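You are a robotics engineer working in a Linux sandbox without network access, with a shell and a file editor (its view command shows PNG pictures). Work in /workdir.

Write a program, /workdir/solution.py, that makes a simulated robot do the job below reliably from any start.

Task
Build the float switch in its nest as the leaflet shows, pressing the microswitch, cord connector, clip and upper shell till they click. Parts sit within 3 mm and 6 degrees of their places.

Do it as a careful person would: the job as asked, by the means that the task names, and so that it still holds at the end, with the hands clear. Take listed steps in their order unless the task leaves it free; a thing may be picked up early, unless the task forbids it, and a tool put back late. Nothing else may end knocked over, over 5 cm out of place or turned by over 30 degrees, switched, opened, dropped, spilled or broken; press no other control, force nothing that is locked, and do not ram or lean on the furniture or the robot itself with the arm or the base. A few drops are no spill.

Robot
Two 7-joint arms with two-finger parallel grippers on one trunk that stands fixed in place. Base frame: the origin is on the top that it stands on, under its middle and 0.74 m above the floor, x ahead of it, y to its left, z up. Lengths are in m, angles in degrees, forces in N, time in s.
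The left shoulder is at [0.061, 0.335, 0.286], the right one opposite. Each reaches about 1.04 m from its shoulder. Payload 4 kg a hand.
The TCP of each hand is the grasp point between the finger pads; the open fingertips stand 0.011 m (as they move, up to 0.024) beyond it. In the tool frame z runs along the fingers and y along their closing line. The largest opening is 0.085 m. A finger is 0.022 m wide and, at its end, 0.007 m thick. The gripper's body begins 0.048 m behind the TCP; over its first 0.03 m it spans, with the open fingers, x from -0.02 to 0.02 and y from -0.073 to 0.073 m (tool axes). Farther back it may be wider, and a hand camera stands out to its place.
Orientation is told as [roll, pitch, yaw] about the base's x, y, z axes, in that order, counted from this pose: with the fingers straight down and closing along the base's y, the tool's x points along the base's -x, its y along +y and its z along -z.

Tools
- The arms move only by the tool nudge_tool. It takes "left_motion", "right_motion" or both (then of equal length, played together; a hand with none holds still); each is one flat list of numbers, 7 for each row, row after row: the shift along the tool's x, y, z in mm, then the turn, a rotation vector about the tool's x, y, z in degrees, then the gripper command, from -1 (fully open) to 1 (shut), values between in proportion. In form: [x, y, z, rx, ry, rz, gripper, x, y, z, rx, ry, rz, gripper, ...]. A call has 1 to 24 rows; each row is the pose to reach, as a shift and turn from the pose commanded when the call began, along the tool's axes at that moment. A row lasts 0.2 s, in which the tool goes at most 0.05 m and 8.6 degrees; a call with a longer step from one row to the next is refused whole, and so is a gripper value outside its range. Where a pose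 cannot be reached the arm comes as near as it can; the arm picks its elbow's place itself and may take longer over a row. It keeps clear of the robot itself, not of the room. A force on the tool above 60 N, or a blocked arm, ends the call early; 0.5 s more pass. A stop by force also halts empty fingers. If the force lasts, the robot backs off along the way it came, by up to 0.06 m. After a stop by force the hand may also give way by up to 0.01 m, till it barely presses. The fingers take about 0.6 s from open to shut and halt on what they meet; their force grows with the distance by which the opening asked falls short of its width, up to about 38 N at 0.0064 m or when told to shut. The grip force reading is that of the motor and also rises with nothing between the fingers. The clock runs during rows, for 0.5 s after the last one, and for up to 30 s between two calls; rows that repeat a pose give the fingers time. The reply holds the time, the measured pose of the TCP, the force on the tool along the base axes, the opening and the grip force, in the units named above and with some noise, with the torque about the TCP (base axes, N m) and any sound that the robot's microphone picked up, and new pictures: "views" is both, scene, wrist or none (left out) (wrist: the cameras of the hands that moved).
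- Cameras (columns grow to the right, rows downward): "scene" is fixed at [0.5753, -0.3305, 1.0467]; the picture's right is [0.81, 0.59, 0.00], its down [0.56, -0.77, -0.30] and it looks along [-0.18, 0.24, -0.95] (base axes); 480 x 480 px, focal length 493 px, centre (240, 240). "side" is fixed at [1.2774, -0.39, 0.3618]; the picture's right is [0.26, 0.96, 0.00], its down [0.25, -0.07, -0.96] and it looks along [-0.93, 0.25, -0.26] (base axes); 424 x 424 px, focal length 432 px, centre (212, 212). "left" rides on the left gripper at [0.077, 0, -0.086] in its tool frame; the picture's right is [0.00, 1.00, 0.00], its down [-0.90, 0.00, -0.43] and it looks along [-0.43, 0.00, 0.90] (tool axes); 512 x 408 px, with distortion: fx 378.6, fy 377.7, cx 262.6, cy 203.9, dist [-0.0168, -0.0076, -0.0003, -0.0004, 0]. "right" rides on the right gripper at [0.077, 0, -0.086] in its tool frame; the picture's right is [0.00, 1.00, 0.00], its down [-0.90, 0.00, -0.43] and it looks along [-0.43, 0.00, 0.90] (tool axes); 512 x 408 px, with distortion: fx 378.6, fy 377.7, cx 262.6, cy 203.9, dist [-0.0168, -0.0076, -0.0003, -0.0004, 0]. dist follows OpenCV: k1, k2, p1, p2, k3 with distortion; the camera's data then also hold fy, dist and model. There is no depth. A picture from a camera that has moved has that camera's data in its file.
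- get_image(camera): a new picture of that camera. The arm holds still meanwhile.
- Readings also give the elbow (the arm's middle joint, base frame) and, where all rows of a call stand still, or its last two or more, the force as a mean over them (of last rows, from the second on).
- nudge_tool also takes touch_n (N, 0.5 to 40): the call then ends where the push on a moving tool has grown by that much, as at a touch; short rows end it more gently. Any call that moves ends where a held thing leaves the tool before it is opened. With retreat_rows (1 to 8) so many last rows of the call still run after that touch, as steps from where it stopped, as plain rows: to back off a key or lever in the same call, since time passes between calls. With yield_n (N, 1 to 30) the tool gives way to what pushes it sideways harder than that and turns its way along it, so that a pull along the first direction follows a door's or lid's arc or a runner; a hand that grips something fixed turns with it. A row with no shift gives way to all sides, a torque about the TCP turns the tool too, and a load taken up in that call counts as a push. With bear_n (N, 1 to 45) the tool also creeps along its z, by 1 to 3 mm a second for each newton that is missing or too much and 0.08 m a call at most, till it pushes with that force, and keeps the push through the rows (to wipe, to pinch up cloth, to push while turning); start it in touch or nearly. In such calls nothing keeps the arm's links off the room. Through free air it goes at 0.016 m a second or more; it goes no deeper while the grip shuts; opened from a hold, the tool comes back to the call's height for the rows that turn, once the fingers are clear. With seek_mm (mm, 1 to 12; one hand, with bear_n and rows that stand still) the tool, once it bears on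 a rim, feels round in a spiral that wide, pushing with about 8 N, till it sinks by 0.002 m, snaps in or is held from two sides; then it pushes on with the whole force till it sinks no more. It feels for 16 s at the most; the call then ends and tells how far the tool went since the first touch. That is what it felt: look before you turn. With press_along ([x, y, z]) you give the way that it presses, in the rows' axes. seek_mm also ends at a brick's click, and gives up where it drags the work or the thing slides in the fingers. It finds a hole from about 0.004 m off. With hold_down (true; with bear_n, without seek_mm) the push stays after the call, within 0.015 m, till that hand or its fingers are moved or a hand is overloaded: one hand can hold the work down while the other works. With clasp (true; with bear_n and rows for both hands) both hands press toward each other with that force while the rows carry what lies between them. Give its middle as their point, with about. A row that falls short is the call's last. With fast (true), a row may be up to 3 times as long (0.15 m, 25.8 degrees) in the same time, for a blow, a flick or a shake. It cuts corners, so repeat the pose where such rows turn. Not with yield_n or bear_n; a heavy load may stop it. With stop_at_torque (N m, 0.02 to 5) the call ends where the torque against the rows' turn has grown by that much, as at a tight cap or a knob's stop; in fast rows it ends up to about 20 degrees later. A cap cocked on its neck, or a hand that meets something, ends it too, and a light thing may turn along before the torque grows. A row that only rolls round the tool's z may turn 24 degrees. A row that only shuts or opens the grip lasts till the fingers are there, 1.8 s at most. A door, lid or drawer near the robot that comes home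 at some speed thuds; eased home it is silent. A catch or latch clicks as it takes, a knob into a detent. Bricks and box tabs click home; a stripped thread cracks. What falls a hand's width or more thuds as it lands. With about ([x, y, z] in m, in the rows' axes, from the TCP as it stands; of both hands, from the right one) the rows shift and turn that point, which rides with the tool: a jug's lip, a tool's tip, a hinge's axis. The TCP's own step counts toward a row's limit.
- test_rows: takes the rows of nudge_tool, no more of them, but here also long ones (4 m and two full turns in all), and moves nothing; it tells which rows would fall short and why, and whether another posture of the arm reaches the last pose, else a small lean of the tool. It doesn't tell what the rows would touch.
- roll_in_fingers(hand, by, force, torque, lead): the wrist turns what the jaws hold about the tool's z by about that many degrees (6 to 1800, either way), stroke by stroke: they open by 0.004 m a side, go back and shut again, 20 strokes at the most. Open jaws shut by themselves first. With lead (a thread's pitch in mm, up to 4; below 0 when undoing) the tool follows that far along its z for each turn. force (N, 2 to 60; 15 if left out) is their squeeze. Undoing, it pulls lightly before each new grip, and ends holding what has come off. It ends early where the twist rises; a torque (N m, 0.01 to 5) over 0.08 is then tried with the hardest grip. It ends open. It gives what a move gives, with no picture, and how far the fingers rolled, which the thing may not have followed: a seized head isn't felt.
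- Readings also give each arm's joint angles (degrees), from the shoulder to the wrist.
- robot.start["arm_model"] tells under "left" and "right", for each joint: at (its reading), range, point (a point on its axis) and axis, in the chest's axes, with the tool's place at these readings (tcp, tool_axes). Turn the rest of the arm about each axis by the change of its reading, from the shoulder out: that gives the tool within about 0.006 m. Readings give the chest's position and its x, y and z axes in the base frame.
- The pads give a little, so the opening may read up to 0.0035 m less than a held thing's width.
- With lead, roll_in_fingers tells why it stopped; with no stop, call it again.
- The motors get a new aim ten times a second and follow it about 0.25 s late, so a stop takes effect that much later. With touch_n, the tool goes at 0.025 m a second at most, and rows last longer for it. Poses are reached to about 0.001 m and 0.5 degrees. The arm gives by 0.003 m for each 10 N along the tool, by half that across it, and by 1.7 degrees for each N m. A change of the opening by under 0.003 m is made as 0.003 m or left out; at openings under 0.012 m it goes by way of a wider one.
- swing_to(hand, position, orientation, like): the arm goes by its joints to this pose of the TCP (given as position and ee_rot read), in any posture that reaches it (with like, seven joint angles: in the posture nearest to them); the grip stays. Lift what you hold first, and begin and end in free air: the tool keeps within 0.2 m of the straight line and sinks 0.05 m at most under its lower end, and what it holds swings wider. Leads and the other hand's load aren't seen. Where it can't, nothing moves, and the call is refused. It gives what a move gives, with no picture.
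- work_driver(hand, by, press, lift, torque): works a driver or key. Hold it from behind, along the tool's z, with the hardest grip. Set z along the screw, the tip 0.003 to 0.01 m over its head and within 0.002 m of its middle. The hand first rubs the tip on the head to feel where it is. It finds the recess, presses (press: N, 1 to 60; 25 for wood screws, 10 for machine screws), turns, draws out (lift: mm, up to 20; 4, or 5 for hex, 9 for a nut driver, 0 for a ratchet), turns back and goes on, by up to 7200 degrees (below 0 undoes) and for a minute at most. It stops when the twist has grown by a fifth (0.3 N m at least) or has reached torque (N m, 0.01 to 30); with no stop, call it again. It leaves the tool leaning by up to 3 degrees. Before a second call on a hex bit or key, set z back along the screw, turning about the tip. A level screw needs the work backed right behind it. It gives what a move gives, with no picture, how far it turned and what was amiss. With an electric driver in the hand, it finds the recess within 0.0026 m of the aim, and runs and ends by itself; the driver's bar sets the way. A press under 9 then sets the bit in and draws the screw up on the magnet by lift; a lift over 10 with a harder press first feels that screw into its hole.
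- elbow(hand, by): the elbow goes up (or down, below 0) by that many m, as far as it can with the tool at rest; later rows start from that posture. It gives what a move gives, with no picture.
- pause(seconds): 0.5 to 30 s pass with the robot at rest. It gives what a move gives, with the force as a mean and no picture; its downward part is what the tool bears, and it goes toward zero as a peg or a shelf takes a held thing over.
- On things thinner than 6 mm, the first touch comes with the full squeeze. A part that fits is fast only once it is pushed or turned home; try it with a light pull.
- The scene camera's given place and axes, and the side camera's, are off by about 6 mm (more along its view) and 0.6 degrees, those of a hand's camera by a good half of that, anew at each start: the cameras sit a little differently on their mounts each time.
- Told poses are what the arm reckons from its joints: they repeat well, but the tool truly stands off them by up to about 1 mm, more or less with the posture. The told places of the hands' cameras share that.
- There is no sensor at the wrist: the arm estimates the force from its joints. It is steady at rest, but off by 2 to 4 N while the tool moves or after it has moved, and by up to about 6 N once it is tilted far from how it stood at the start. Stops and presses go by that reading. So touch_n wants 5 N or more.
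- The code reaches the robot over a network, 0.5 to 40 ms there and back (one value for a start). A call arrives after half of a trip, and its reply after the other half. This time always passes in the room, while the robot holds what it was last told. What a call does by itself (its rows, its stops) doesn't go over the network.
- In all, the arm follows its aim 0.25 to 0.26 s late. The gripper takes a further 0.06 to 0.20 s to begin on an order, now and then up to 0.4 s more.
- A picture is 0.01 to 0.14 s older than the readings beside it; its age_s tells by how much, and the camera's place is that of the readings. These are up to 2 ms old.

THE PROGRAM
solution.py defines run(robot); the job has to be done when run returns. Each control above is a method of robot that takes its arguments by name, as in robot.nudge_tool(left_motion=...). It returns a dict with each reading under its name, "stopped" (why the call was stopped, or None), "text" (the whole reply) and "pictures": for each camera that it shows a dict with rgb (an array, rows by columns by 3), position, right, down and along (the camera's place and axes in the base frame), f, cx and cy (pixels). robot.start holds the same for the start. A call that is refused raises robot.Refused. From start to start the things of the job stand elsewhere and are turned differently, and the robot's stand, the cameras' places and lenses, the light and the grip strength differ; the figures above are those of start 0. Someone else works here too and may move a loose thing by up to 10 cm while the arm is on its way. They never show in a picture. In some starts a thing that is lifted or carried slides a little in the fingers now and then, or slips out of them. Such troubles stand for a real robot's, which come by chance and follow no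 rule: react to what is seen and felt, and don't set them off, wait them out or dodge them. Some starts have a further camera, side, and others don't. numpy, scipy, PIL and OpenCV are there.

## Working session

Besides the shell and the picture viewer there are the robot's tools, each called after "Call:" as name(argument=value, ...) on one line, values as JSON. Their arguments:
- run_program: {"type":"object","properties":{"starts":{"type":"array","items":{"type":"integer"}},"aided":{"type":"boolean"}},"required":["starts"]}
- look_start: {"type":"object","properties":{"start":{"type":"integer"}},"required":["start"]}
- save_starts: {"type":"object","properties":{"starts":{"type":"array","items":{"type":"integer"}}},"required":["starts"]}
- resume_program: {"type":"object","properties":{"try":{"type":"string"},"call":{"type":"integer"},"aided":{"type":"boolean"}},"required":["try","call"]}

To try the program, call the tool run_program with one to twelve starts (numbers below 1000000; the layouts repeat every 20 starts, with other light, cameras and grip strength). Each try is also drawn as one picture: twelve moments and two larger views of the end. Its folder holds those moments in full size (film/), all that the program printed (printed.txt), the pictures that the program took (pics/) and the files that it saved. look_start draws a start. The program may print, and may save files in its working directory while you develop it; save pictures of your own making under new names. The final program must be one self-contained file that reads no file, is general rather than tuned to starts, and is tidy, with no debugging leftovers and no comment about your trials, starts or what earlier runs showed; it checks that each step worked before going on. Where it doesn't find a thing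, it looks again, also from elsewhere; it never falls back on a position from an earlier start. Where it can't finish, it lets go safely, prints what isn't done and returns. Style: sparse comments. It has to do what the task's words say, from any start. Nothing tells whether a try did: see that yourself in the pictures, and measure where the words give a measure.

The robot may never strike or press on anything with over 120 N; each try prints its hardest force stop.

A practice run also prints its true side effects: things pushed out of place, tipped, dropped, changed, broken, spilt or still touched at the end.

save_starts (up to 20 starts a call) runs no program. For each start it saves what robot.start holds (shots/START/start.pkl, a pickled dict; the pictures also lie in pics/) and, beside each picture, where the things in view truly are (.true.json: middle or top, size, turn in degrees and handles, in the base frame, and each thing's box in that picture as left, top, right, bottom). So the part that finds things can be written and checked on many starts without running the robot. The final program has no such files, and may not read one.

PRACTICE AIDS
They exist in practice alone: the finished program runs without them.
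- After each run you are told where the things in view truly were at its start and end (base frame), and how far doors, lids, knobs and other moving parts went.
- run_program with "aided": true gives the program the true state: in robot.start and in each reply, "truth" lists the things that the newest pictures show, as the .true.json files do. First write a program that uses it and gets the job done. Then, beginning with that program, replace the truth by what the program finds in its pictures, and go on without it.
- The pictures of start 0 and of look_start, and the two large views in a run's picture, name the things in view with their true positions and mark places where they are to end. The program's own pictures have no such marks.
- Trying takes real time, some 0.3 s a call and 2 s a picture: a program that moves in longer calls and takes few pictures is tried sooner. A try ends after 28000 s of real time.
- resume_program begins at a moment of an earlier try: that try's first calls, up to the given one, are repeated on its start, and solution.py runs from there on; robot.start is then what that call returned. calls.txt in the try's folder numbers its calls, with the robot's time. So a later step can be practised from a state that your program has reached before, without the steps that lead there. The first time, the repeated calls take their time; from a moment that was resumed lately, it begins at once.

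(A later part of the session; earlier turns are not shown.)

```bash
cd /workdir; cat src/10_head.py src/20_mesh.py src/25_parts.py
```

```text
"""Builds the float switch in its nest, in the leaflet's order.

Parts are found by colour, measured by fitting edge models to the hand cameras'
pictures, measured again in the fingers, set in and, where they snap, pressed
till the microphone reports the click.
"""
import collections
import contextlib
import copy
import functools
import itertools
import math

import cv2
import numpy as np
from scipy import ndimage
from scipy.spatial import ConvexHull
from scipy.spatial.transform import Rotation

MM = 0.001
UP = np.array([0.0, 0.0, 1.0])


class Trouble(Exception):
    """A step went wrong in a way that another attempt may mend."""


# ---------------------------------------------------------------- geometry

def frame(R=np.eye(3), p=(0, 0, 0)):
    T = np.eye(4)
    T[:3, :3], T[:3, 3] = R, p
    return T


def shift(x=0.0, y=0.0, z=0.0):
    return frame(p=(x, y, z))


def turn(x=0.0, y=0.0, z=0.0):
    return frame(Rotation.from_euler('xyz', [x, y, z], degrees=True).as_matrix())


def inv(T):
    return frame(T[:3, :3].T, -T[:3, :3].T @ T[:3, 3])


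def apply(T, pts):
    return np.asarray(pts) @ T[:3, :3].T + T[:3, 3]


def twist(v):
    return frame(Rotation.from_rotvec(v[3:]).as_matrix(), v[:3])


def rotvec(T):
    return Rotation.from_matrix(T[:3, :3]).as_rotvec(degrees=True)


def heading(T):
    return math.degrees(math.atan2(T[1, 0], T[0, 0]))


def lean(T):
    return math.degrees(math.acos(np.clip(T[2, 2], -1, 1)))


def angle(A, B):
    return np.linalg.norm(rotvec(inv(A) @ B))


def upright(T, z=0.0):
    return shift(T[0, 3], T[1, 3], z) @ turn(z=heading(T))


def wrap(a):
    return (a + 180) % 360 - 180


def unit(v):
    return v / np.maximum(np.linalg.norm(v, axis=-1, keepdims=True), 1e-12)


DOWN = frame(np.diag([-1.0, 1.0, -1.0]))

# ---------------------------------------------------------------- shapes (mm)

def loft(rings, closed=False):
    """Vertices and faces of a solid through rings of points that run anticlockwise."""
    rings = np.asarray(rings, float)
    m, n = rings.shape[:2]
    faces = [[k * n + i, k * n + (i + 1) % n, (k + 1) % m * n + (i + 1) % n, (k + 1) % m * n + i]
             for k in range(m if closed else m - 1) for i in range(n)]
    if not closed:
        faces += [list(range(n))[::-1], list(range((m - 1) * n, m * n))]
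    return rings.reshape(-1, 3), faces


def level(outline, z):
    return np.c_[outline, np.full(len(outline), z)]


def oblong(x0, x1, y0, y1):
    return np.array([(x0, y0), (x1, y0), (x1, y1), (x0, y1)], float)


def box(x0, x1, y0, y1, z0, z1):
    outline = oblong(x0, x1, *sorted((y0, y1)))
    return loft([level(outline, z0), level(outline, z1)])


def circle(x, y, r, n=16):
    a = np.arange(n) * 2 * np.pi / n
    return np.c_[x + r * np.cos(a), y + r * np.sin(a)]


def rounded_box(x0, x1, y0, y1, z0, z1, r):
    a = np.radians(np.arange(4) * 30)
    corners = oblong(x0 + r, x1 - r, y0 + r, y1 - r)

    def outline(s):
        return np.vstack([c + s * np.c_[np.cos(a + (k + 2) * np.pi / 2), np.sin(a + (k + 2) * np.pi / 2)]
                          for k, c in enumerate(corners)])
    return loft([level(outline(max(r * np.sin(t), 0.01)), z0 + r - r * np.cos(t)) for t in a]
                + [level(outline(max(r * np.cos(t), 0.01)), z1 - r + r * np.sin(t)) for t in a])


def egg(shape, grow=0.0, notch=0.0):
    """Outline round two circles, from the narrow end; with a notch it is left open there."""
    xa, ra, xb, rb = shape
    flank = math.acos((ra - rb) / (xb - xa))
    ra, rb = ra + grow, rb + grow
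    small = np.linspace(math.asin(notch / rb) if notch else flank / 15, flank, 8)
    large = np.linspace(flank, 2 * np.pi - flank, 25)
    upper = np.c_[xb + rb * np.cos(small), rb * np.sin(small)]
    return np.vstack([upper, np.c_[xa + ra * np.cos(large), ra * np.sin(large)], upper[::-1] * [1, -1]])


def wall(shape, profile, notch=0.0):
    """A profile of (outward offset, height) swept along an egg."""
    rings = np.array([level(egg(shape, g, notch), z) for g, z in profile])
    return loft(rings.transpose(1, 0, 2)[:, ::-1], closed=not notch)


class Model:
    """The faces and edges of some solids; no edge shows at the height of a seam between them."""

    def __init__(self, solids, seam=math.inf):
        vertices, triangles, edges, normals = [], [], [], []
        for v, faces in solids:
            first, sides = sum(map(len, vertices)), {}
            vertices.append(v * MM)
            for f in faces:
                normal = unit(np.cross(v[f], np.roll(v[f], -1, axis=0)).sum(0))
                triangles += [(first + f[0], first + a, first + b) for a, b in zip(f[1:], f[2:])]
                for a, b in zip(f, f[1:] + f[:1]):
                    sides.setdefault((first + min(a, b), first + max(a, b)), []).append(normal)
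            edges += list(sides)
            normals += list(sides.values())
        self.vertices, self.triangles = np.vstack(vertices), np.array(triangles)
        shown = (self.vertices[np.array(edges), 2] != seam * MM).any(1)
        self.edges, self.normals = np.array(edges)[shown], np.array(normals)[shown]
        self.sharp = (self.normals[:, 0] * self.normals[:, 1]).sum(1) < 0.8
        self.low, self.high = self.vertices.min(0), self.vertices.max(0)
        self.middle = (self.low + self.high) / 2

    def faces(self, T):
        return apply(T, self.vertices)[self.triangles]

    def resting(self, T):
        """It turned as in a pose, but with its middle over the origin and its lowest point at that level."""
        T = frame(T[:3, :3]) @ shift(*-self.middle)
        return shift(z=-apply(T, self.vertices)[:, 2].min()) @ T

    def lies(self):
        """The poses in which it can rest on a level top."""
        planes = ConvexHull(self.vertices).equations
        normals, heights = planes[:, :3], -planes @ np.r_[self.middle, 1]
        overhang = (heights[:, None] * normals @ normals.T - heights).max(1)
        found = []
        for k in np.argsort(heights):
            if overhang[k] < 0.0003 and heights[k] < 0.025 and all(T[2, :3] @ normals[k] > -0.99 for T in found):
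                side = unit(np.cross(normals[k], [1, 2, 3]))
                found.append(self.resting(np.array([side, np.cross(side, normals[k]), -normals[k]])))
        return found

    def outline(self, eye, spacing):
        """Points along the creases and outlines that face the eye, and their directions."""
        a, b = self.vertices[self.edges.T]
        front = np.einsum('eki,ei->ek', self.normals, eye - a) > 0
        live = np.flatnonzero((front[:, 0] != front[:, 1]) | (self.sharp & front.all(1)))
        seen = np.linalg.norm(np.cross(b - a, unit(eye - a))[live], axis=1)
        counts = np.round(seen / spacing + 0.1).astype(int)
        index = np.repeat(live, counts)
        share = np.concatenate([(np.arange(n) + 0.5) / n for n in counts] + [[]])
        return a[index] + share[:, None] * (b - a)[index], unit(b - a)[index]


class MirrorBall(Model):
    """A polished ball shows its outline and, more clearly, the horizon that it mirrors."""

    def __init__(self, radius):
        self.radius = radius * MM
        super().__init__([loft([level(circle(0, 0, radius * math.sin(a), 12), radius * (1 - math.cos(a)))
                                for a in np.linspace(0.1, np.pi - 0.1, 9)])])

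    def outline(self, eye, spacing):
        sight = unit(eye - self.middle)
        side = unit(np.cross(sight, [0.1, 1, 0]))
        ring = circle(0, 0, 1, max(12, int(5 * self.radius / spacing)))
        curves = [ring @ [side, np.cross(sight, side)], unit(sight + level(ring, -0.03))]
        along = [unit(np.roll(c, -1, axis=0) - np.roll(c, 1, axis=0)) for c in curves]
        return self.middle + self.radius * np.vstack(curves), np.vstack(along)


def hidden(eye, pts, faces, slack=0.0004):
    """Which points have a face between them and the eye."""
    a, b, c = (faces - eye).transpose(1, 0, 2)
    normal = np.cross(b - a, c - a)
    offset = (normal * a).sum(1)
    near = offset < 0
    a, b, c, normal, offset = (x[near] for x in (a, b, c, normal, offset))
    reach = np.linalg.norm(pts - eye, axis=1)
    rays = (pts - eye) / reach[:, None]
    inside = (rays @ np.cross(a, b).T < 0) & (rays @ np.cross(b, c).T < 0) & (rays @ np.cross(c, a).T < 0)
    return (inside & ((rays @ normal.T) * (reach - slack)[:, None] < offset)).any(1)

# ---------------------------------------------------------------- the job's things (mm)
# Each stands on z = 0 with +x toward the cord's end of the float.

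SHELL = (-24.85, 26.35, 32.95, 17.9)
SIDES = (-1, 1)
REVERSIBLE = ('microswitch', 'cord connector', 'striker')


def nest_solids():
    return [box(-79.6, 89.6, -49.7, 49.7, 0.2, 7.2), box(58, 70.7, -7.7, 7.7, 7.8, 13.5),
            wall(SHELL, [(0.7, 7.8), (6.15, 7.8), (6.15, 12.7), (2.15, 12.7), (0.7, 10.8)])]


def lower_shell_solids():
    solids = [wall(SHELL, [(-3, 0), (0, 0), (0, 13.8), (-3, 13.8)], notch=5),
              loft([level(egg(SHELL, -0.5), 0.1), level(egg(SHELL, -0.5), 3.9)]),
              box(15.2, 31, -12.85, 12.85, 3.9, 9.9), box(-44.4, -41.3, -8, 8, 3.9, 8.9)]
    for s in SIDES:
        solids += [box(-32.9, -6.9, s * 14, s * 17, 3.9, 8.9), box(5.7, 8.6, s * 5, s * 13, 3.9, 8.9),
                   loft([level(circle(26, s * 9.5, r, 12), z) for r, z in ((1.35, 9.9), (1.35, 15.3), (0.5, 17))])]
    return solids


def switch_solids():
    solids = [box(-7.85, 7.85, -13.85, 13.85, 0, 10.3), box(-10.4, -7.85, -2.9, 2.9, 2.7, 7.4)]
    for s in SIDES:
        solids += [box(7.85, 12, s * 2.7, s * 7.3, 4, 4.8),
                   loft([level(circle(3, s * 9.45, 1.95, 10), z) for z in (-0.02, 10.32)])]
    return solids


def connector_solids():
    sockets = [loft([np.insert(circle(s * 3.5, 8, 2.5, 10), 0, x, axis=1) for x in (14.5, 15.45)]) for s in SIDES]
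    return [rounded_box(-2.55, 15, -7.9, 7.9, 0, 16, 1.8), box(-11.85, -2.6, -4.2, 4.2, 0, 16),
            box(-13.9, -11.85, -6.35, 6.35, 0, 16)] + sockets


def cage_solids():
    def flared(outline):
        return loft([level(outline(flare), z) for flare, z in ((0, 2.3), (0, 14.3), (1.1, 16))])
    solids = [box(-23, 23, -13.5, 13.5, 0, 2.3), flared(lambda f: oblong(-23, -19.5 - f, -11.1, 11.1))]
    for s in SIDES:
        solids += [flared(lambda f: oblong(-23, 23, *sorted((s * (10 + f), s * 13.5)))),
                   flared(lambda f: oblong(19.4, 23, *sorted((s * (3.6 + f), s * 10))))]
    return solids


def striker_solids():
    return [box(-7.35, -2.55, -9.1, 9.1, 0.2, 19.7), box(-2.55, 7.8, -2.95, 2.95, 0.2, 19.7)]


def clip_solids():
    solids = [box(-22.9, 22.9, -13.35, 13.35, 13.1, 15.6)]
    for s in SIDES:
        solids += [box(-12, 12, s * 13.9, s * 16.7, 0, 16), box(-22.9, 22.9, s * 10.4, s * 13.35, 4.5, 13.1),
                   box(23.35, 26, s * 4.4, s * 10, 0, 16), box(-26, -23.35, s * 4.4, s * 10, 0, 16)]
    return solids


def upper_shell_solids():
    shape = (-24.9, 28.95, 32.8, 20.4)
    dome = [level(egg(shape, 7.8 * (math.cos(a) - 1)), 20 + 8.7 * math.sin(a)) for a in np.radians(range(0, 91, 15))]
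    rim = [(-5.4, 4.2), (-1.4, 4.2), (-1.4, 0), (0, 0), (0, 13), (-5.4, 13)]
    return [wall(shape, rim, notch=4.9), loft([level(egg(shape), 13)] + dome)]


class Part:
    """A part: how it looks, how it is held and where it belongs.

    place is its x and z in the lower shell, grip the x of the fingertips and their usual and greatest height,
    colour its mean over a disc of radius core, press the x at which a part that snaps is pushed home,
    entry how far along x from its place it has the most room on the way down.
    """

    def __init__(self, name, model, place, grip, width, colour, core, press=None, entry=0, turns=(0,)):
        self.name, self.model, self.turns = name, model, turns
        self.place = shift(place[0] * MM, 0, place[1] * MM)
        self.grip_x, self.grip_z, self.grip_limit = np.multiply(grip, MM)
        self.width, self.core, self.entry, self.colour = width * MM, core * MM, entry * MM, np.array(colour)
        self.press = None if press is None else np.array([press * MM, 0, model.high[2]])
        self.radius = np.linalg.norm(model.vertices[:, :2], axis=1).max()
        self.round = isinstance(model, MirrorBall)
        self.least = 0.18 if self.round else 0.4
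        self.flip = shift(z=model.low[2] + model.high[2]) @ turn(x=180) if name in REVERSIBLE else None
        self.printed, self.small = name == 'microswitch', self.radius < 0.035 and not self.round
        self.pose, self.spot, self.top = None, None, UP
        self.loose, self.astray, self.misses, self.steps = press is not None, False, 0, 0

    def lose(self, spot):
        """From now on the part may lie anyhow, somewhere near a spot."""
        self.pose, self.spot, self.top, self.astray = None, spot * [1, 1, 0], UP, True

    def lies(self):
        """All the ways in which it can rest on the bench, with its middle over the origin."""
        return [np.eye(4)] if self.round else [turn(z=yaw) @ T for T in self.model.lies for yaw in range(0, 360, 12)]

    def distinct(self, hits, most, apart):
        """The poses of the first hits that differ from each other by some degrees or stand elsewhere."""
        kept, middle = [], np.r_[self.model.middle, 1]
        for _, T in hits[:400]:
            twins = [T] if self.flip is None else [T, T @ self.flip]
            if len(kept) < most and all(min(angle(twin, S) for twin in twins) > apart
                                        or np.linalg.norm((T - S) @ middle) > 0.008 for S in kept):
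                kept.append(T)
        return kept

    def mismatch(self, colour):
        strength = np.linalg.norm(self.colour[1:])
        slack = np.array([0.09 + 0.25 * strength, 0.015 + 0.22 * strength, 0.015 + 0.22 * strength])
        return (((colour - self.colour) / slack) ** 2).sum(-1)


def leaflet_parts():
    """The parts in the leaflet's order."""
    return [
        Part('lower shell', Model(lower_shell_solids()), (0, 0), (-24, 6.5, 10), 52, (-0.3, -0.5, 0.66), 17),
        Part('microswitch', Model(switch_solids()), (23, 10), (0, 5, 6.5), 28, (-0.42, 0.11, 0.07), 9, press=1),
        Part('cord connector', Model(connector_solids()), (56.3, 6), (8.5, 4, 11), 16, (-0.18, 0.05, 0.12), 7, press=-6, entry=-0.8),
        Part('ball cage', Model(cage_solids()), (-17.8, 4.2), (0, 10.8, 12), 27, (0.2, 0.08, 0.04), 14),
        Part('striker', Model(striker_solids()), (3.8, 6.6), (-5, 14.5, 15.5), 18, (-0.25, -0.6, -0.32), 5, entry=-1.3),
        Part('steel ball', MirrorBall(9.5), (-21, 6.6), (0, 7, 8.3), 19, (0.25, 0.07, 0.08), 5, turns=range(0, 180, 20)),
        Part('clip', Model(clip_solids()), (-17.8, 16), (0, 5, 11), 33, (0.1, 0.27, -1.15), 12, press=0, turns=(0, 180)),
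        Part('upper shell', Model(upper_shell_solids(), seam=13), (0, 9.5), (-24, 6, 15), 57, (-0.05, 1.0, 0.03), 17, press=0, entry=0.6)]


# ---------------------------------------------------------------- the gripper (mm, tool frame)

CAMERA = shift(0.0768, 0, -0.0861) @ turn(y=-25.49) @ turn(z=90)


def tip_reach(width):
    """How far the fingertips stand beyond the TCP at an opening (m)."""
    return math.sqrt(0.05715 ** 2 - (width / 2 - 0.0056) ** 2) - 0.03255


def pad_model(width):
    half, tip = width / 2 / MM, tip_reach(width) / MM
    a = np.radians(range(0, 91, 30))
    side = np.vstack([[(11, tip - 37.5)], np.c_[6 + 5 * np.cos(a), tip - 5 + 5 * np.sin(a)]])
    outline = np.vstack([side, side[::-1] * [-1, 1]])
    return Model([loft([np.insert(outline, 1, y, axis=1) for y in sorted((s * (half + y0), s * (half + y1)))[::-1]])
                  for s in SIDES for y0, y1 in ((0, 1.55), (1.55, 6.6))])


def finger_model(width):
    """Blocks that cover the fingers, to tell what they hide."""
    half, tip = width / 2 / MM, tip_reach(width) / MM
    return Model([box(-x, x, s * half, s * (half + y), tip - z0, tip - z1) for s in SIDES
                  for x, y, z0, z1 in ((11, 6.6, 38, 0), (8, 15, 45, 6), (14, 42, 75, 39))])


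def finger_points(width):
    """Points on the leading faces of the fingers."""
    half, tip = width / 2, tip_reach(width)
    return np.array([(x * MM, s * (half + y * MM), tip - z * MM) for s in SIDES
                     for xs, ys, z in ((11, (0, 6.6), 0), (8, (11, 15), 7), (14, (20, 31, 42), 39))
                     for x in np.linspace(-xs, xs, 5) for y in ys])
```

```bash
cd /workdir; cat src/30_view.py src/35_chart.py
```

```text
# ---------------------------------------------------------------- pictures

FLAT = (4, 4, 0.5, 0.1, 0.1, 8)
CHANCE = 0.2


def log_colour(rgb):
    r, g, b = np.moveaxis(np.log(rgb + 8), -1, 0)
    return np.stack([(r + g + b) / 3, r - g, b - g], axis=-1).astype(np.float32)


def bench_colour(colours):
    """The bench is the greenest large surface in a picture."""
    if len(colours) < 50:
        return np.zeros(3, np.float32)
    grey = colours[:, 1] + colours[:, 2]
    bench = np.median(colours[grey <= np.percentile(grey, 50)], axis=0)
    off = np.linalg.norm(colours[:, 1:] - bench[1:], axis=1)
    return np.median(colours[off <= max(0.05, off.min())], axis=0)


class View:
    """A picture with its camera; a hand camera's pose follows its arm's calibration."""

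    def __init__(self, picture, arm=None):
        axes = np.array([picture['right'], picture['down'], picture['along']], float).T
        self.told = frame(Rotation.from_matrix(axes).as_matrix(), picture['position'])
        self.arm, self.body = arm, None
        self.f = np.array([picture['f'], picture.get('fy', picture['f'])], float)
        self.c = np.array([picture['cx'], picture['cy']], float) - (0 if arm else 0.5)
        self.dist = np.array(picture.get('dist', np.zeros(5)), float)
        self.rgb = np.asarray(picture['rgb'])[..., :3].astype(np.float32)
        self.size = np.array(self.rgb.shape[1::-1])
        light = self.rgb.mean(2)
        r, g, b = self.rgb.transpose(2, 0, 1) / (light + 25)
        tint = cv2.GaussianBlur(np.dstack([r - g, (r + g) / 2 - b]), (0, 0), 0.9)
        shade = cv2.GaussianBlur(2 * np.sqrt((light + 25) / 130), (0, 0), 0.6)
        self.features = np.dstack([shade, 1.3 * tint[..., 0], 0.9 * tint[..., 1]])
        self.tool = self.told @ inv(CAMERA)
        self.fingers = finger_model(arm.width).faces(self.tool) if arm else np.zeros((0, 3, 3))

    @property
    def pose(self):
        return self.told @ self.arm.mount if self.arm else self.told

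    def oriented(self):
        """Saturated contrast across eight directions, spread by a pixel or two."""
        gx, gy = (cv2.Sobel(self.features, cv2.CV_32F, *d) / 8 for d in ((1, 0), (0, 1)))
        c = np.array([np.linalg.norm(gx * math.cos(a) + gy * math.sin(a), axis=2) for a in np.arange(8) * np.pi / 8])
        c = np.maximum(c - 0.5 * np.roll(c, 4, axis=0), 0)
        return np.array([cv2.GaussianBlur(cv2.dilate(m, np.ones((3, 3))), (0, 0), 0.8) for m in c / (c + 0.04)])

    def pixels(self, cam):
        x, y = (cam[..., :2] / np.maximum(cam[..., 2:], 0.01)).T
        k1, k2, p1, p2, k3 = self.dist
        r2 = np.minimum(x * x + y * y, 1.5)
        s = 1 + r2 * (k1 + r2 * (k2 + r2 * k3))
        bent = np.array([x * s + 2 * p1 * x * y + p2 * (r2 + 2 * x * x), y * s + p1 * (r2 + 2 * y * y) + 2 * p2 * x * y])
        return bent.T * self.f + self.c

    def project(self, pts):
        return self.pixels(apply(inv(self.pose), pts))

    def ground(self, uv, z=0.0):
        """Where the rays through pixels meet a level plane."""
        K = np.array([[self.f[0], 0, self.c[0]], [0, self.f[1], self.c[1]], [0, 0, 1]])
        xy = cv2.undistortPoints(np.array(uv, float).reshape(-1, 1, 2), K, self.dist)[:, 0]
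        T = self.pose
        rays = np.c_[xy, np.ones(len(xy))] @ T[:3, :3].T
        return (T[:3, 3] + rays * ((z - T[2, 3]) / np.minimum(rays[:, 2:], -0.01))).reshape(*np.shape(uv)[:-1], 3)

    def inside(self, uv, margin=0):
        return np.all((uv >= margin) & (uv <= self.size - 1 - margin), axis=-1)

    def covered(self, spheres=(), faces=()):
        """A mask of the pixels behind the fingers, some spheres and some triangles."""
        mask = np.zeros(self.size[::-1], np.uint8)
        for *centre, radius in spheres:
            x, y, z = apply(inv(self.pose), centre)
            if z > radius and math.hypot(x, y) < 1.2 * z:
                uv = self.project([centre])[0]
                cv2.circle(mask, (int(uv[0]), int(uv[1])), int(self.f[0] * radius * math.hypot(x, y, z) / z ** 2), 1, -1)
        triangles = np.vstack([self.fingers, *faces])
        cam = apply(inv(self.pose), triangles.reshape(-1, 3))
        uv = np.clip(self.pixels(cam), -3000, 3000).reshape(-1, 3, 2)
        for corners in uv[(cam[:, 2].reshape(-1, 3) > 0.01).all(1)]:
            cv2.fillConvexPoly(mask, np.round(corners).astype(np.int32), 1)
        return cv2.dilate(mask, np.ones((3, 3))).astype(np.float32)

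    def sample(self, image, uv):
        flat = uv.reshape(-1, uv.shape[-2], 2).astype(np.float32)
        out = cv2.remap(image, flat[..., 0], flat[..., 1], cv2.INTER_LINEAR, borderMode=cv2.BORDER_REPLICATE)
        return out.reshape(uv.shape[:-1] + image.shape[2:])


class Edges:
    """A model's visible edge points in one view, with the picture's contrast across each."""
    STEP = 0.5

    def __init__(self, view, model, T, reach, others=(), spacing=3.5):
        self.view, self.reach = view, reach
        eye = view.pose[:3, 3]
        local_eye = apply(inv(T), eye)
        self.scale = np.linalg.norm(local_eye - model.middle) / view.f[0]
        local, along = model.outline(local_eye, spacing * self.scale)
        pts = apply(T, local)
        uv = view.project(pts)
        tangent = unit(view.project(apply(T, local + 1e-4 * along)) - uv)
        normal = tangent[:, ::-1] * [1, -1]
        keep = view.inside(uv, 4) & ~hidden(eye, pts, model.faces(T))
        cover = np.vstack([view.fingers, *others])
        if len(cover) and keep.any():
            across = normal @ view.pose[:3, :2].T * 2.5 * self.scale
            lifted = pts + unit(eye - pts) * 0.001
            keep &= ~(hidden(eye, lifted + across, cover) | hidden(eye, lifted - across, cover))
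        self.local, self.uv, self.normal, tangent = local[keep], uv[keep], normal[keep], tangent[keep]
        self.offsets = np.arange(-reach - 1, reach + 1.01, self.STEP)
        self.contrast = np.zeros((len(self.uv), len(self.offsets)))
        if reach and len(self.uv):
            spots = self.uv[:, None] + self.offsets[None, :, None] * self.normal[:, None]
            profile = np.mean([view.sample(view.features, spots + k * tangent[:, None])
                               for k in (-1.5, -0.5, 0.5, 1.5)], axis=0)
            self.contrast[:, 1:-1] = np.linalg.norm(profile[:, 2:] - profile[:, :-2], axis=2)

    def cells(self):
        """The direction, row and column of each point in the view's oriented contrast."""
        u, v = np.round(self.uv).astype(int).T
        return np.round(np.arctan2(self.normal[:, 1], self.normal[:, 0]) * 8 / np.pi).astype(int) % 8, v, u

    def moved(self, T):
        """How far each point lies along its normal at another pose, in pixels."""
        return ((self.view.project(apply(T, self.local)) - self.uv) * self.normal).sum(1)

    def match(self, spread):
        """The offset of the likeliest contrast peak for each point, and its weight."""
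        c = self.contrast
        peak = np.zeros(c.shape, bool)
        peak[:, 2:-2] = (c[:, 2:-2] >= c[:, 1:-3]) & (c[:, 2:-2] > c[:, 3:-1])
        merit = peak * c / (c + 0.1) * np.exp(-0.5 * (self.offsets / spread) ** 2)
        k = np.clip(merit.argmax(1), 1, c.shape[1] - 2)
        i = np.arange(len(c))
        a, b, e = c[i, k - 1], c[i, k], c[i, k + 1]
        fine = np.clip(0.5 * (a - e) / np.minimum(a - 2 * b + e, -1e-6), -0.5, 0.5)
        return self.offsets[k] + fine * self.STEP, (merit[i, k] > 0) * b ** 2 / (b ** 2 + 0.04 ** 2)


def fit(views, model, T, sigma, anchor=None, others=(), spreads=(3, 2, 1.3, 1, 0.8)):
    """The pose near T that lays a model's edges on the pictures' edges, and the share of them found.

    sigma is how far T may be off (mm and degrees) along and about the anchor's axes.
    """
    anchor = T if anchor is None else anchor
    scale = np.r_[np.multiply(sigma[:3], MM), np.radians(sigma[3:])]
    x, found = np.zeros(6), [0.0]

    def at(x):
        return anchor @ twist(x * scale) @ inv(anchor) @ T

    for spread in spreads:
        H, b, found = np.eye(6), -x, []
        for view in views:
            edges = Edges(view, model, at(x), int(2 * spread + 2), others)
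            if len(edges.uv) > 5:
                d, w = edges.match(spread)
                found += list(w * np.exp(-0.5 * (d / 0.7) ** 2))
                w = w / (1 + (d / (0.6 * spread)) ** 2) ** 2
                J = np.array([edges.moved(at(x + 0.01 * u)) for u in np.eye(6)]) / 0.01
                H, b = H + (J * w) @ J.T, b + J @ (w * d)
        x = x + np.linalg.solve(H, b)
    return at(x), float(np.sum(found) / max(len(found), 25))


def matches(view, model, poses, reach, others=(), level=True):
    """Slides each pose over the picture by up to reach (m), level or square to the view; its best score and place."""
    eye = view.pose[:3, 3]
    r = int(np.clip(reach * view.f[0] / np.linalg.norm(eye - poses[0][:3, 3]), 2, 70))
    windows = np.lib.stride_tricks.sliding_window_view(
        np.pad(view.oriented, ((0, 0), (r, r), (r, r))), (2 * r + 1, 2 * r + 1), axis=(1, 2))
    for T in poses:
        edges = Edges(view, model, T, 0, others, spacing=3 + np.ptp(model.vertices) / 0.04)
        if len(edges.uv) < 8:
            yield -math.inf, T
            continue
        score = (windows[edges.cells()].sum(0) - CHANCE * len(edges.uv)) / math.sqrt(len(edges.uv))
        best = np.array(np.unravel_index(score.argmax(), score.shape))[::-1] - r
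        middle = apply(T, model.middle)
        if level:
            by = view.ground(view.project(middle[None]) + best, middle[2])[0] - middle
        else:
            by = view.pose[:3, :2] @ (best / view.f) * ((middle - eye) @ view.pose[:3, 2])
        yield float(score.max()), shift(*by) @ T


def ranked(hits):
    return sorted(hits, key=lambda hit: -hit[0])


def search(*arguments, **options):
    """The pose that matches best."""
    return ranked(matches(*arguments, **options))[0][1]


def refine(view, model, T, reach, sigma, others=(), yaws=(0,)):
    """A short search about a pose, then a fit with sigma along the base's axes."""
    T = search(view, model, [shift(*T[:3, 3]) @ turn(z=a) @ frame(T[:3, :3]) for a in yaws], reach, others)
    return fit([view], model, T, sigma, shift(*T[:3, 3]), others)


def best_of(results):
    return max(results, key=lambda result: result[1])


def sift(view, part, bench, known):
    """The view with only the edges that lie near a part's colour and belong to no known model."""
    colour = part.round | (part.mismatch(log_colour(cv2.GaussianBlur(view.rgb, (0, 0), 1)) - bench) < 25)
    taken = np.zeros(view.oriented.shape, bool)
    for model, T in known:
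        taken[Edges(view, model, T, 0, spacing=1).cells()] = True
    sifted = copy.copy(view)
    sifted.oriented = (view.oriented * ndimage.maximum_filter(colour, 7)
                       * ~ndimage.maximum_filter(taken, (3, 5, 5), mode='wrap'))
    return sifted


def stereo(views, model, poses, reach):
    """Each pose moved to where two views agree on it, with its score."""
    eyes = np.array([view.pose[:3, 3] for view in views])
    for (first, A), (second, B) in zip(*(matches(view, model, poses, reach, level=False) for view in views)):
        rays = unit([apply(A, model.middle), apply(B, model.middle)] - eyes)
        a, b = eyes + np.linalg.lstsq(rays.T * [1, -1], eyes[1] - eyes[0], rcond=None)[0][:, None] * rays
        yield first + second - max(0, np.linalg.norm(a - b) / MM - 2) / 2, shift(*(a + b) / 2 - apply(A, model.middle)) @ A


def tumble(views, part, middle):
    """Poses of a part with its middle near a point, turned anyhow, that two views agree on; the best first."""
    model, rng = part.model, np.random.default_rng(0)
    turns = [T[:3, :3] for T in part.lies()] + list(Rotation.random(1500 * part.small, rng).as_matrix())
    hits = ranked(stereo(views, model, [frame(R, middle - R @ model.middle) for R in turns], 0.016))
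    for spread in np.radians([] if part.round else [9, 6, 3]):
        parents = part.distinct(hits, 12, 15)
        poses = [T @ shift(*model.middle) @ twist(np.r_[0, 0, 0, rng.normal(0, spread, 3)]) @ shift(*-model.middle)
                 for T in parents for _ in range(25)]
        hits = ranked(stereo(views, model, parents + poses, 0.005))
    return part.distinct(hits, 6, 15)


def agreement(views, model, T, others):
    """How much some views speak for a pose, and the share of its edges that they show, allowing for the cameras' errors."""
    counts = [len(Edges(view, model, T, 0, others).uv) for view in views]
    shares = [fit([view], model, T, (1, 1, 0.2, 0.1, 0.1, 0.1), shift(*T[:3, 3]), others)[1] for view in views]
    return np.subtract(shares, CHANCE / 2) @ np.sqrt(counts), np.mean(shares)


def surface_colour(view, model, T, others):
    """The mean colour of a picture where a model would show."""
    faces, eye = model.faces(T), view.pose[:3, 3]
    pts = np.einsum('kc,fcx->kfx', 0.2 + 0.4 * np.eye(3), faces).reshape(-1, 3)
    areas = np.tile(np.cross(faces[:, 1] - faces[:, 0], faces[:, 2] - faces[:, 0]), (3, 1))
    uv = view.project(pts)
    weights = np.maximum((areas * (eye - pts)).sum(1), 0) * view.inside(uv) * ~hidden(eye, pts, np.vstack([view.fingers, *others]))
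    return weights @ log_colour(view.sample(view.rgb, uv)) / (weights.sum() + 1e-15)


def print_shows(view, T):
    """Above zero if the top of a microswitch in some pose shows its white print, below if it is plain."""
    if unit(view.pose[:3, 3] - T[:3, 3]) @ T[:3, 2] < 0.25:
        return 0
    light = [view.sample(view.rgb, view.project(apply(T, np.array(list(itertools.product(range(-6, -1), ys, [10.3]))) * MM))).mean()
             for ys in (range(-4, 5), (-10, -9, -8, 8, 9, 10))]
    return math.log((light[0] + 8) / (light[1] + 8)) - 0.12


class Chart:
    """A picture laid flat on the bench, as brightness, redness and blueness relative to the bench's own."""
    CELL = 0.002

    def __init__(self, view, spheres, faces=()):
        corners = view.ground(oblong(0, view.size[0], 0, view.size[1]))[:, :2]
        self.origin = np.clip(corners.min(0), (-0.25, -0.9), (1.0, 0.6))
        far = np.clip(corners.max(0), self.origin + 0.05, (1.1, 0.7))
        x, y = np.meshgrid(*(np.arange(a, b, self.CELL) for a, b in zip(self.origin, far)))
        pts = np.dstack([x, y, np.full(x.shape, 0.009)])
        uv = view.project(pts.reshape(-1, 3)).reshape(*x.shape, 2)
        self.known = view.inside(uv, 2) & (view.sample(view.covered(spheres, faces), uv) == 0)
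        coarse = self.CELL * view.f[0] / max(view.pose[2, 3], 0.05)
        rgb = cv2.GaussianBlur(view.rgb, (0, 0), 0.45 * coarse) if coarse > 1.5 else view.rgb
        colour = log_colour(view.sample(rgb, uv))
        bench = bench_colour(colour[self.known])
        plain = self.known & (np.linalg.norm((colour - bench) * [0.08, 1, 1], axis=2) < 0.05)
        self.colour = colour - bench - self.mean(colour - bench, plain, 0.018, 0.02)
        self.odd = np.clip(np.linalg.norm(self.colour * [0.25, 1, 1], axis=2) / 0.05 - 1, 0, 1)
        self.pts, self.bench = pts, bench

    def mean(self, image, where, size, floor=1e-3):
        w = where.astype(np.float32)
        total, weight = (cv2.GaussianBlur(m, (0, 0), size / self.CELL) for m in (image * w[..., None], w))
        return total / (weight + floor)[..., None]

    def band(self, image, inner, outer):
        """The mean of an image over a ring round each cell, and how much of that ring is in sight."""
        n = int(outer / self.CELL) + 1
        r = np.hypot(*np.mgrid[-n:n + 1, -n:n + 1]) * self.CELL
        kernel = ((r >= inner) & (r <= outer)).astype(np.float32)
        w = self.known.astype(np.float32)[..., None]
        sums = cv2.filter2D(np.dstack([np.atleast_3d(image) * w, w]), -1, kernel / kernel.sum(),
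                            borderType=cv2.BORDER_CONSTANT)
        return sums[..., :-1] / (sums[..., -1:] + 1e-3), sums[..., -1]

    def mismatch(self, part, spot):
        """How far the colour at a spot is from a part's."""
        near = self.known & (np.linalg.norm(self.pts[..., :2] - spot[:2], axis=2) < part.core)
        return float(part.mismatch(self.colour[near].mean(0))) if near.any() else math.inf

    def spots(self, part):
        """Places that look like a part, as (misfit, position), the likeliest first."""
        core, seen = self.band(self.colour, 0, part.core)
        around, seen_around = self.band(self.odd, part.radius + 0.004, part.radius + 0.01)
        misfit = part.mismatch(core) + (4 * around[..., 0]) ** 2 + 6 * (1 - seen) + 2 * (1 - seen_around)
        misfit = cv2.GaussianBlur(np.where(seen > 0.3, misfit, 50).astype(np.float32), (0, 0), 0.6)
        lowest = (misfit == ndimage.minimum_filter(misfit, int(2 * part.radius / self.CELL) + 7)) & (misfit < 16)
        found = []
        for row, column in zip(*np.nonzero(lowest)):
            n = int(part.radius / self.CELL)
            near = np.s_[max(row - n, 0):row + n + 1, max(column - n, 0):column + n + 1]
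            w = np.exp((misfit[row, column] - misfit[near]) / 3)
            found.append((float(misfit[row, column]), np.tensordot(w, self.pts[near]) / w.sum() * [1, 1, 0]))
        return sorted(found, key=lambda spot: spot[0])

    def pattern(self, image, patches, yaws, allowed=lambda pts, yaw: True):
        """Where weighted polygons (mm) best match an image that runs from -1 to 1: a pose and a score."""
        image = cv2.blur((image * self.known).astype(np.float32), (2, 2))[::2, ::2]
        pts, cell = self.pts[::2, ::2], 2 * self.CELL / MM
        n = int(max(np.linalg.norm(p, axis=1).max() for p, _ in patches) / cell) + 1
        best = (np.eye(4), -1.0)
        for yaw in yaws:
            kernel = np.zeros((4 * (2 * n + 1),) * 2, np.float32)
            for polygon, weight in patches:
                corners = 4 * (polygon @ turn(z=yaw)[:2, :2].T / cell + n) + 1.5
                cv2.fillPoly(kernel, [np.round(corners).astype(np.int32)], weight)
            kernel = cv2.resize(kernel, (2 * n + 1,) * 2, interpolation=cv2.INTER_AREA)
            score = cv2.filter2D(image, -1, kernel / np.abs(kernel).sum(), borderType=cv2.BORDER_CONSTANT)
            score = score * allowed(pts, yaw)
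            if score.max() > best[1]:
                x, y, _ = pts.reshape(-1, 3)[score.argmax()]
                best = (shift(x, y) @ turn(z=yaw), float(score.max()))
        return best

    def nest(self):
        bright = np.clip(self.colour[..., 0] / 0.12 - 1.2, -1, 1)
        patches = [(oblong(-92, 102, -62, 62), -1), (oblong(-80, 90, -50, 50), 1), (egg(SHELL, 7), -2), (egg(SHELL), 0)]
        T, _ = self.pattern(bright, patches, range(0, 360, 8))
        return self.pattern(bright, patches, heading(T) + np.r_[-6:7:2, 174:187:2])

    def leaflet(self, nest):
        """The middle of the leaflet's foot, with +y toward its back."""
        light, red, blue = np.moveaxis(self.colour, 2, 0)
        paper = np.clip(np.minimum(light / 0.12 - 1.2, (0.055 - blue) / 0.02), -1, 1)
        patches = [(oblong(-230, 230, -25, 15), -1), (oblong(-210, 210, 0, 15), 1.7)]

        def faces_nest(pts, yaw):
            across, depth = np.moveaxis((pts - nest[:3, 3]) @ turn(z=yaw)[:3, :2], 2, 0)
            return (0.06 < depth) & (depth < 0.45) & (np.abs(across) < 0.35)

        T, _ = self.pattern(paper, patches, range(0, 360, 4), faces_nest)
        return self.pattern(paper, patches, heading(T) + np.arange(-3, 4), faces_nest)
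```

```bash
cd /workdir; cat src/40_arm.py
```

```text
# ---------------------------------------------------------------- arms

def hand_spheres(opening):
    """Spheres (x, y, z, radius in the tool frame) that cover the gripper and its cameras."""
    half = opening / 2
    rows = [(0, 0, -0.125, 0.045), (0, 0, -0.08, 0.043), (0.077, 0, -0.092, 0.028), (0.05, 0, -0.12, 0.025),
            (0.05, 0.025, -0.165, 0.032), (0.05, -0.025, -0.165, 0.032), (-0.05, 0, -0.11, 0.028)]
    for s in (-1, 1):
        rows += [(0, s * (half + 0.005), 0.005, 0.013), (0, s * (half + 0.012), -0.02, 0.017),
                 (0, s * (half * 0.5 + 0.033), -0.055, 0.022)]
    return np.array(rows)


HAND_POINTS = np.vstack([sphere[:3] + sphere[3] * unit(np.array(list(itertools.product((-1, 0, 1), repeat=3))))
                         for sphere in hand_spheres(0)[:7]])
MAST = np.array([(0, 0, 0.03, 0.06), (0.055, 0, 0.09, 0.04), (-0.08, 0, 0.1, 0.05)]
                + [(-0.005 - 0.2 * z, 0, z, 0.035) for z in np.arange(0.1, 0.7, 0.04)])
HEAD = np.array([(-0.1, 0, 0.72, 0.11)])


def gap(a, b):
    """Least distance between two sets of spheres."""
    return (np.linalg.norm(a[:, None, :3] - b[None, :, :3], axis=2) - a[:, None, 3] - b[None, :, 3]).min()


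class Chain:
    """Kinematics of one arm in the base frame."""

    def __init__(self, start, side):
        m = start['arm_model'][side]
        chest = frame(np.array(start['chest axes'], float).T, start['chest position'])
        self.mirror = 1 if side == 'right' else -1
        self.at = np.array(m['at'], float)
        self.low, self.high = np.array(m['range'], float).T
        self.point = apply(chest, m['point'])
        self.axis = unit(np.array(m['axis'], float) @ chest[:3, :3].T)
        self.tool = chest @ frame(Rotation.from_matrix(np.array(m['tool_axes']).T).as_matrix(), m['tcp'])
        self.K = np.array([np.cross(np.eye(3), a) for a in self.axis])
        self.K2 = self.K @ self.K
        self.foot = self.point[0, :2]

    def forward(self, q):
        a = np.radians(q - self.at)[:, None, None]
        steps = np.eye(3) + np.sin(a) * self.K + (1 - np.cos(a)) * self.K2
        R, t = np.eye(3), np.zeros(3)
        pts, axes = np.empty((7, 3)), np.empty((7, 3))
        for i in range(7):
            pts[i], axes[i] = R @ self.point[i] + t, R @ self.axis[i]
            R = R @ steps[i]
            t = pts[i] - R @ self.point[i]
        return frame(R, t) @ self.tool, pts, axes

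    def solve(self, T, swivel=0.0, seed=None):
        """Elbow-up joint angles for a tool pose, with the third joint at swivel; None if out of reach."""
        wrist = T[:3, 3] - 0.3095 * T[:3, 2]
        out = wrist - [*self.foot, self.point[1, 2]]
        span = np.linalg.norm(out)
        if not 0.247 < span < 0.728:
            return None
        if seed is None:
            j1 = self.mirror * math.degrees(math.atan2(out[1], out[0]))
            j4 = 180 - math.degrees(math.acos((0.2758 - span ** 2) / 0.2645))
            j2 = math.degrees(math.acos(out[2] / span) - math.acos((0.0783 + span ** 2) / (0.8416 * span)))
            j7 = wrap(self.mirror * heading(T) - j1)
            seed = [j1, j2, 0, j4, 0, 180 - j2 - j4, j7]
        q = np.array(seed, float)
        free = np.arange(7) != 2
        for _ in range(60):
            q[2] += np.clip(swivel - q[2], -10, 10)
            now, pts, axes = self.forward(q)
            e = np.r_[T[:3, 3] - now[:3, 3], 0.3 * np.radians(rotvec(T @ inv(now)))]
            if np.linalg.norm(e) < 1e-4 and q[2] == swivel:
                q[6] = wrap(q[6])
                return q if self.within(q) else None
            J = np.vstack([np.cross(axes, now[:3, 3] - pts).T, 0.3 * axes.T])[:, free]
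            dq = J.T @ np.linalg.solve(J @ J.T + 2e-5 * np.eye(6), e)
            q[free] += np.degrees(dq * min(1, 0.3 / np.abs(dq).max()))
        return None

    def within(self, q):
        """Whether a posture keeps off the joints' limits and off a straight wrist, where the elbow would swing about."""
        margin = np.array([5, 5, 5, 1, 5, 3, 8])
        return bool(np.all(q > self.low + margin) and np.all(q < self.high - margin) and abs(q[5]) > 15)

    def spheres(self, q, opening=0.085):
        """Spheres over the base, the links and the hand, and the tool's pose."""
        T, pts, _ = self.forward(q)
        base = np.array([(*self.foot, z, 0.055) for z in np.arange(0.03, 0.32, 0.045)])
        links = [np.c_[np.linspace(pts[a], pts[b], n)[1:], np.full(n - 1, r)]
                 for a, b, n, r in ((1, 3, 9, 0.058), (3, 5, 8, 0.053), (5, 6, 5, 0.046))]
        hand = hand_spheres(opening)
        hand[:, :3] = apply(T, hand[:, :3])
        return base, np.vstack(links), hand, T


class Arm:
    """One arm: its readings, its camera, straight moves of the tool and planned swings."""

    def __init__(self, cell, side):
        self.cell, self.side = cell, side
        self.chain = Chain(cell.robot.start, side)
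        self.command, self.load = -1.0, None
        self.mount, self.calibrated = np.eye(4), False
        self.offsets = [np.zeros(3)]
        self.view(cell.robot.start['pictures'][side])
        self.offsets.pop(0)
        self.aim = self.pose

    def read(self, key):
        return np.array(self.cell.last[f'{self.side}_{key}'], float)

    @property
    def offset(self):
        """The told TCP stands a little off the told camera, which agrees better with the pictures."""
        return np.mean(self.offsets, axis=0)

    @property
    def pose(self):
        return shift(*self.read('position') - self.offset) @ turn(*self.read('ee_rot')) @ DOWN

    @property
    def joints(self):
        return self.read('joint angles')

    @property
    def width(self):
        return float(self.read('width'))

    @property
    def other(self):
        return next(a for a in self.cell.arms if a is not self)

    def view(self, picture):
        view = View(picture, self)
        self.offsets.append(self.read('position') - view.tool[:3, 3])
        return view

    def look(self):
        return self.view(self.cell.robot.get_image(camera=self.side)['pictures'][self.side])

    def calibrate(self):
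        """Finds how the camera sits on the hand from its pictures of the finger pads."""
        found = []
        for width in (0.07, 0.055, 0.04, 0.025, 0.06, 0.045, 0.03):
            self.open(width)
            view, pads = self.look(), pad_model(self.width)
            view.fingers = view.fingers[:0]
            T = search(view, pads, [view.tool @ shift(z=z * MM) for z in range(-12, 13, 4)], 0.014, level=False)
            T, share = fit([view], pads, T, (5, 5, 5, 0.35, 0.35, 0.35), view.tool, spreads=(4, 3, 2, 1.3, 1, 0.8, 0.8))
            mount = inv(CAMERA) @ inv(T) @ view.pose
            note('mount', self.side, mount[:3, 3] / MM, rotvec(mount), share)  # dbg
            if share > 0.45:
                found.append(np.r_[mount[:3, 3], np.radians(rotvec(mount))])
            if len(found) == 4:
                self.mount, self.calibrated = twist(np.median(found, axis=0)), True
                return
        raise Trouble(f'the {self.side} camera does not show its fingers')

    def check(self):
        stopped = self.cell.last['stopped']
        halted = stopped and 'as was asked' not in stopped
        if halted:
            self.aim = self.pose
        if self.load and self.width < max(self.load.width - 0.005, 0.002):
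            part, self.load = self.load.part, None
            part.lose(apply(self.pose, (0, 0, 0.02)))
            raise Trouble(f'the {part.name} slipped out of the fingers')
        if halted:
            raise Trouble(stopped)

    def arrive(self):
        """In free air the commanded pose, which rows count from, is near the measured one."""
        off = inv(self.aim) @ self.pose
        if np.linalg.norm(off[:3, 3]) > 0.0018 or np.linalg.norm(rotvec(off)) > 0.9:
            note('NOTE resync', pose_text(off))  # dbg
            self.aim = self.pose

    def rows(self, poses, **options):
        """Plays poses of the tool; tells whether it ran to the end rather than stopping at a touch."""
        steps = [inv(self.aim) @ T for T in poses]
        flat = [float(v) for D in steps for v in (*D[:3, 3] / MM, *rotvec(D), self.command)]
        stopped = self.cell.call('nudge_tool', **{f'{self.side}_motion': flat}, **options)['stopped']
        passed = [self.aim] + self.through(poses, 0.0001) if stopped else poses[-1:]
        here = self.pose[:3, 3]
        self.aim = min(passed, key=lambda T: np.linalg.norm(T[:3, 3] - here))
        self.check()
        return not stopped

    def through(self, poses, pace):
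        """Poses at most a pace apart that lead from the commanded one through some others."""
        steps = []
        for a, b in zip([self.aim, *poses], poses):
            D = inv(a) @ b
            v = np.r_[D[:3, 3], np.radians(rotvec(D))]
            n = max(1, math.ceil(np.linalg.norm(v[:3]) / pace), math.ceil(np.linalg.norm(v[3:]) / 0.1))
            steps += [a @ twist(v * i / n) for i in range(1, n + 1)]
        return steps

    def play(self, poses, pace, **options):
        steps = self.through(poses, pace) + [poses[-1]]
        return all(self.rows(steps[i:i + 24], **options) for i in range(0, len(steps), 24))

    def rise(self, by, pace=0.02):
        self.play([shift(z=by) @ self.aim], pace)
        self.arrive()

    def rise_clear(self):
        """Takes the fingers and what they hold above everything on the bench."""
        pts = [finger_points(self.width)] + ([apply(self.load.pose, self.load.part.model.vertices)] if self.load else [])
        short = self.cell.headroom() - apply(self.pose, np.vstack(pts))[:, 2].min()
        if short > 0.004:
            self.rise(short)

    def approach(self, T):
        """Goes to a pose through what should be free air."""
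        if not self.play([T], 0.005, touch_n=9):
            raise Trouble(f'the {self.side} hand met something on its way')
        self.arrive()

    def feel(self, *poses):
        """Goes slowly through some poses and stops at a touch; tells whether it got to the end."""
        return self.play(poses, 0.001, touch_n=7)

    def open(self, width):
        self.command, self.load = float(np.clip(1 - width / 0.0425, -1, 1)), None
        self.rows([self.aim] * 2)

    def clearance(self, q, opening=0.085, others=None):
        """Least distance of the arm in a posture from the room, the mast and the other arm."""
        base, links, hand, _ = self.chain.spheres(q, opening)
        body = np.vstack([links, hand])
        others = self.other.joints if others is None else others
        fixed = np.vstack([MAST, HEAD, *self.other.chain.spheres(others)[:3]])
        return min(gap(body, fixed), gap(hand, base), self.cell.room_gap(body))

    def path_clear(self, a, b, floor, opening, need):
        n = max(2, int(np.abs(b - a)[:6].max() / 3), int(abs(b[6] - a[6]) / 12))
        for q in np.linspace(a, b, n + 1)[1:]:
            if self.chain.forward(q)[0][2, 3] < floor or self.clearance(q, opening) < need:
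                return False
        return True

    def level_path(self, a, b):
        """Postures between two others that keep the tool's height as on a straight line."""
        za, zb = (self.chain.forward(q)[0][2, 3] for q in (a, b))
        mid = (a + b) / 2
        T = self.chain.forward(mid)[0]
        sag = T[2, 3] - (za + zb) / 2
        if abs(sag) < 0.006 + 0.15 * abs(za - zb) or max(abs(a[2]), abs(b[2])) > 50:
            return [b]
        q = self.chain.solve(shift(z=-sag) @ T, mid[2], mid)
        return [b] if q is None else self.level_path(a, q) + self.level_path(q, b)

    def route(self, goal, opening):
        start = self.joints
        ends = [self.chain.forward(q)[0] for q in (start, goal)]
        floor = min(T[2, 3] for T in ends) - 0.012
        need = min(0.012, self.clearance(start, opening) - 0.003, self.clearance(goal, opening) - 0.003)

        def through(vias):
            path = [start]
            for q in [*vias, goal]:
                path += self.level_path(path[-1], q)
            ok = all(self.path_clear(a, b, floor, opening, need) for a, b in zip(path, path[1:]))
            return path[1:] if ok else None

        path = through([])
        if path:
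            return path
        rng = np.random.default_rng(0)
        for trial in range(400):
            spread = 0.04 + trial * 0.0008
            vias = []
            for share in ([rng.uniform(0.2, 0.8)] if trial % 3 == 0 else [rng.uniform(0, 0.3), rng.uniform(0.7, 1)]):
                q = start + share * (goal - start)
                p = self.chain.forward(q)[0][:3, 3] + rng.normal(size=3) * spread * [1, 1, 0]
                p[2] = max(p[2], floor + 0.012) + max(0, rng.normal() * (spread - 0.06))
                via = self.chain.solve(shift(*p) @ DOWN @ turn(z=180), float(np.clip(q[2], -40, 40)))
                if via is None:
                    via = self.chain.solve(shift(*p) @ DOWN @ turn(z=90), float(np.clip(q[2], -40, 40)))
                if via is not None:
                    via[6] = (start[6] if share < 0.3 else goal[6]) if len(vias) or share < 0.3 else q[6]
                    vias.append(via)
            if vias and all(self.clearance(q, opening) > need for q in vias):
                path = through(vias)
                if path:
                    return path
        raise Trouble(f'no free way for the {self.side} arm')

    def swing(self, q, splits=2):
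        """Goes to a posture by the joints; where that is refused, in two halves."""
        T = self.chain.forward(q)[0]
        rpy = Rotation.from_matrix((T @ DOWN)[:3, :3]).as_euler('xyz', degrees=True)
        try:
            self.cell.call('swing_to', hand=self.side, position=(T[:3, 3] + self.offset).tolist(),
                           orientation=rpy.tolist(), like=q.tolist())
        except self.cell.robot.Refused:
            if not splits:
                raise
            self.swing((self.joints + q) / 2, splits - 1)
            return self.swing(q, splits - 1)
        self.aim = T
        self.arrive()
        self.check()

    def posture(self, poses, opening=0.085, need=0.008, others=None):
        """Joint angles for the first pose, with an elbow that suits all of the poses, and a cost."""
        cost = None
        for swivel in (0, 20, -20, 40, -40):
            qs = []
            for T in poses:
                q = self.chain.solve(T, swivel, qs[-1] if qs else None)
                if q is None or (qs and abs(q[6] - qs[-1][6]) > 90):
                    break
                qs.append(q)
            else:
                room = min(self.clearance(q, opening, others) for q in qs)
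                if room > need:
                    return qs[0], abs(swivel) / 40 + max(0, 0.04 - room) / 0.02
                cost = math.inf
        return None, cost

    def rests(self):
        """Folded postures that hold the hand high."""
        turns = (30, 60, 5) if self.side == 'left' else (-55, -20, 10)
        return [np.array([j1, -6, 0, 66, 0, 108, np.clip(self.joints[6], -150, 150)]) for j1 in turns]

    def go(self, goal):
        if np.abs(goal - self.joints).max() > 1.5:
            self.rise_clear()
            for q in self.route(goal, max(self.width, 0.03)):
                self.swing(q)

    def park(self):
        if self.pose[2, 3] < 0.5:
            self.go(next((q for q in self.rests() if self.clearance(q) > 0.02), self.rests()[0]))
```

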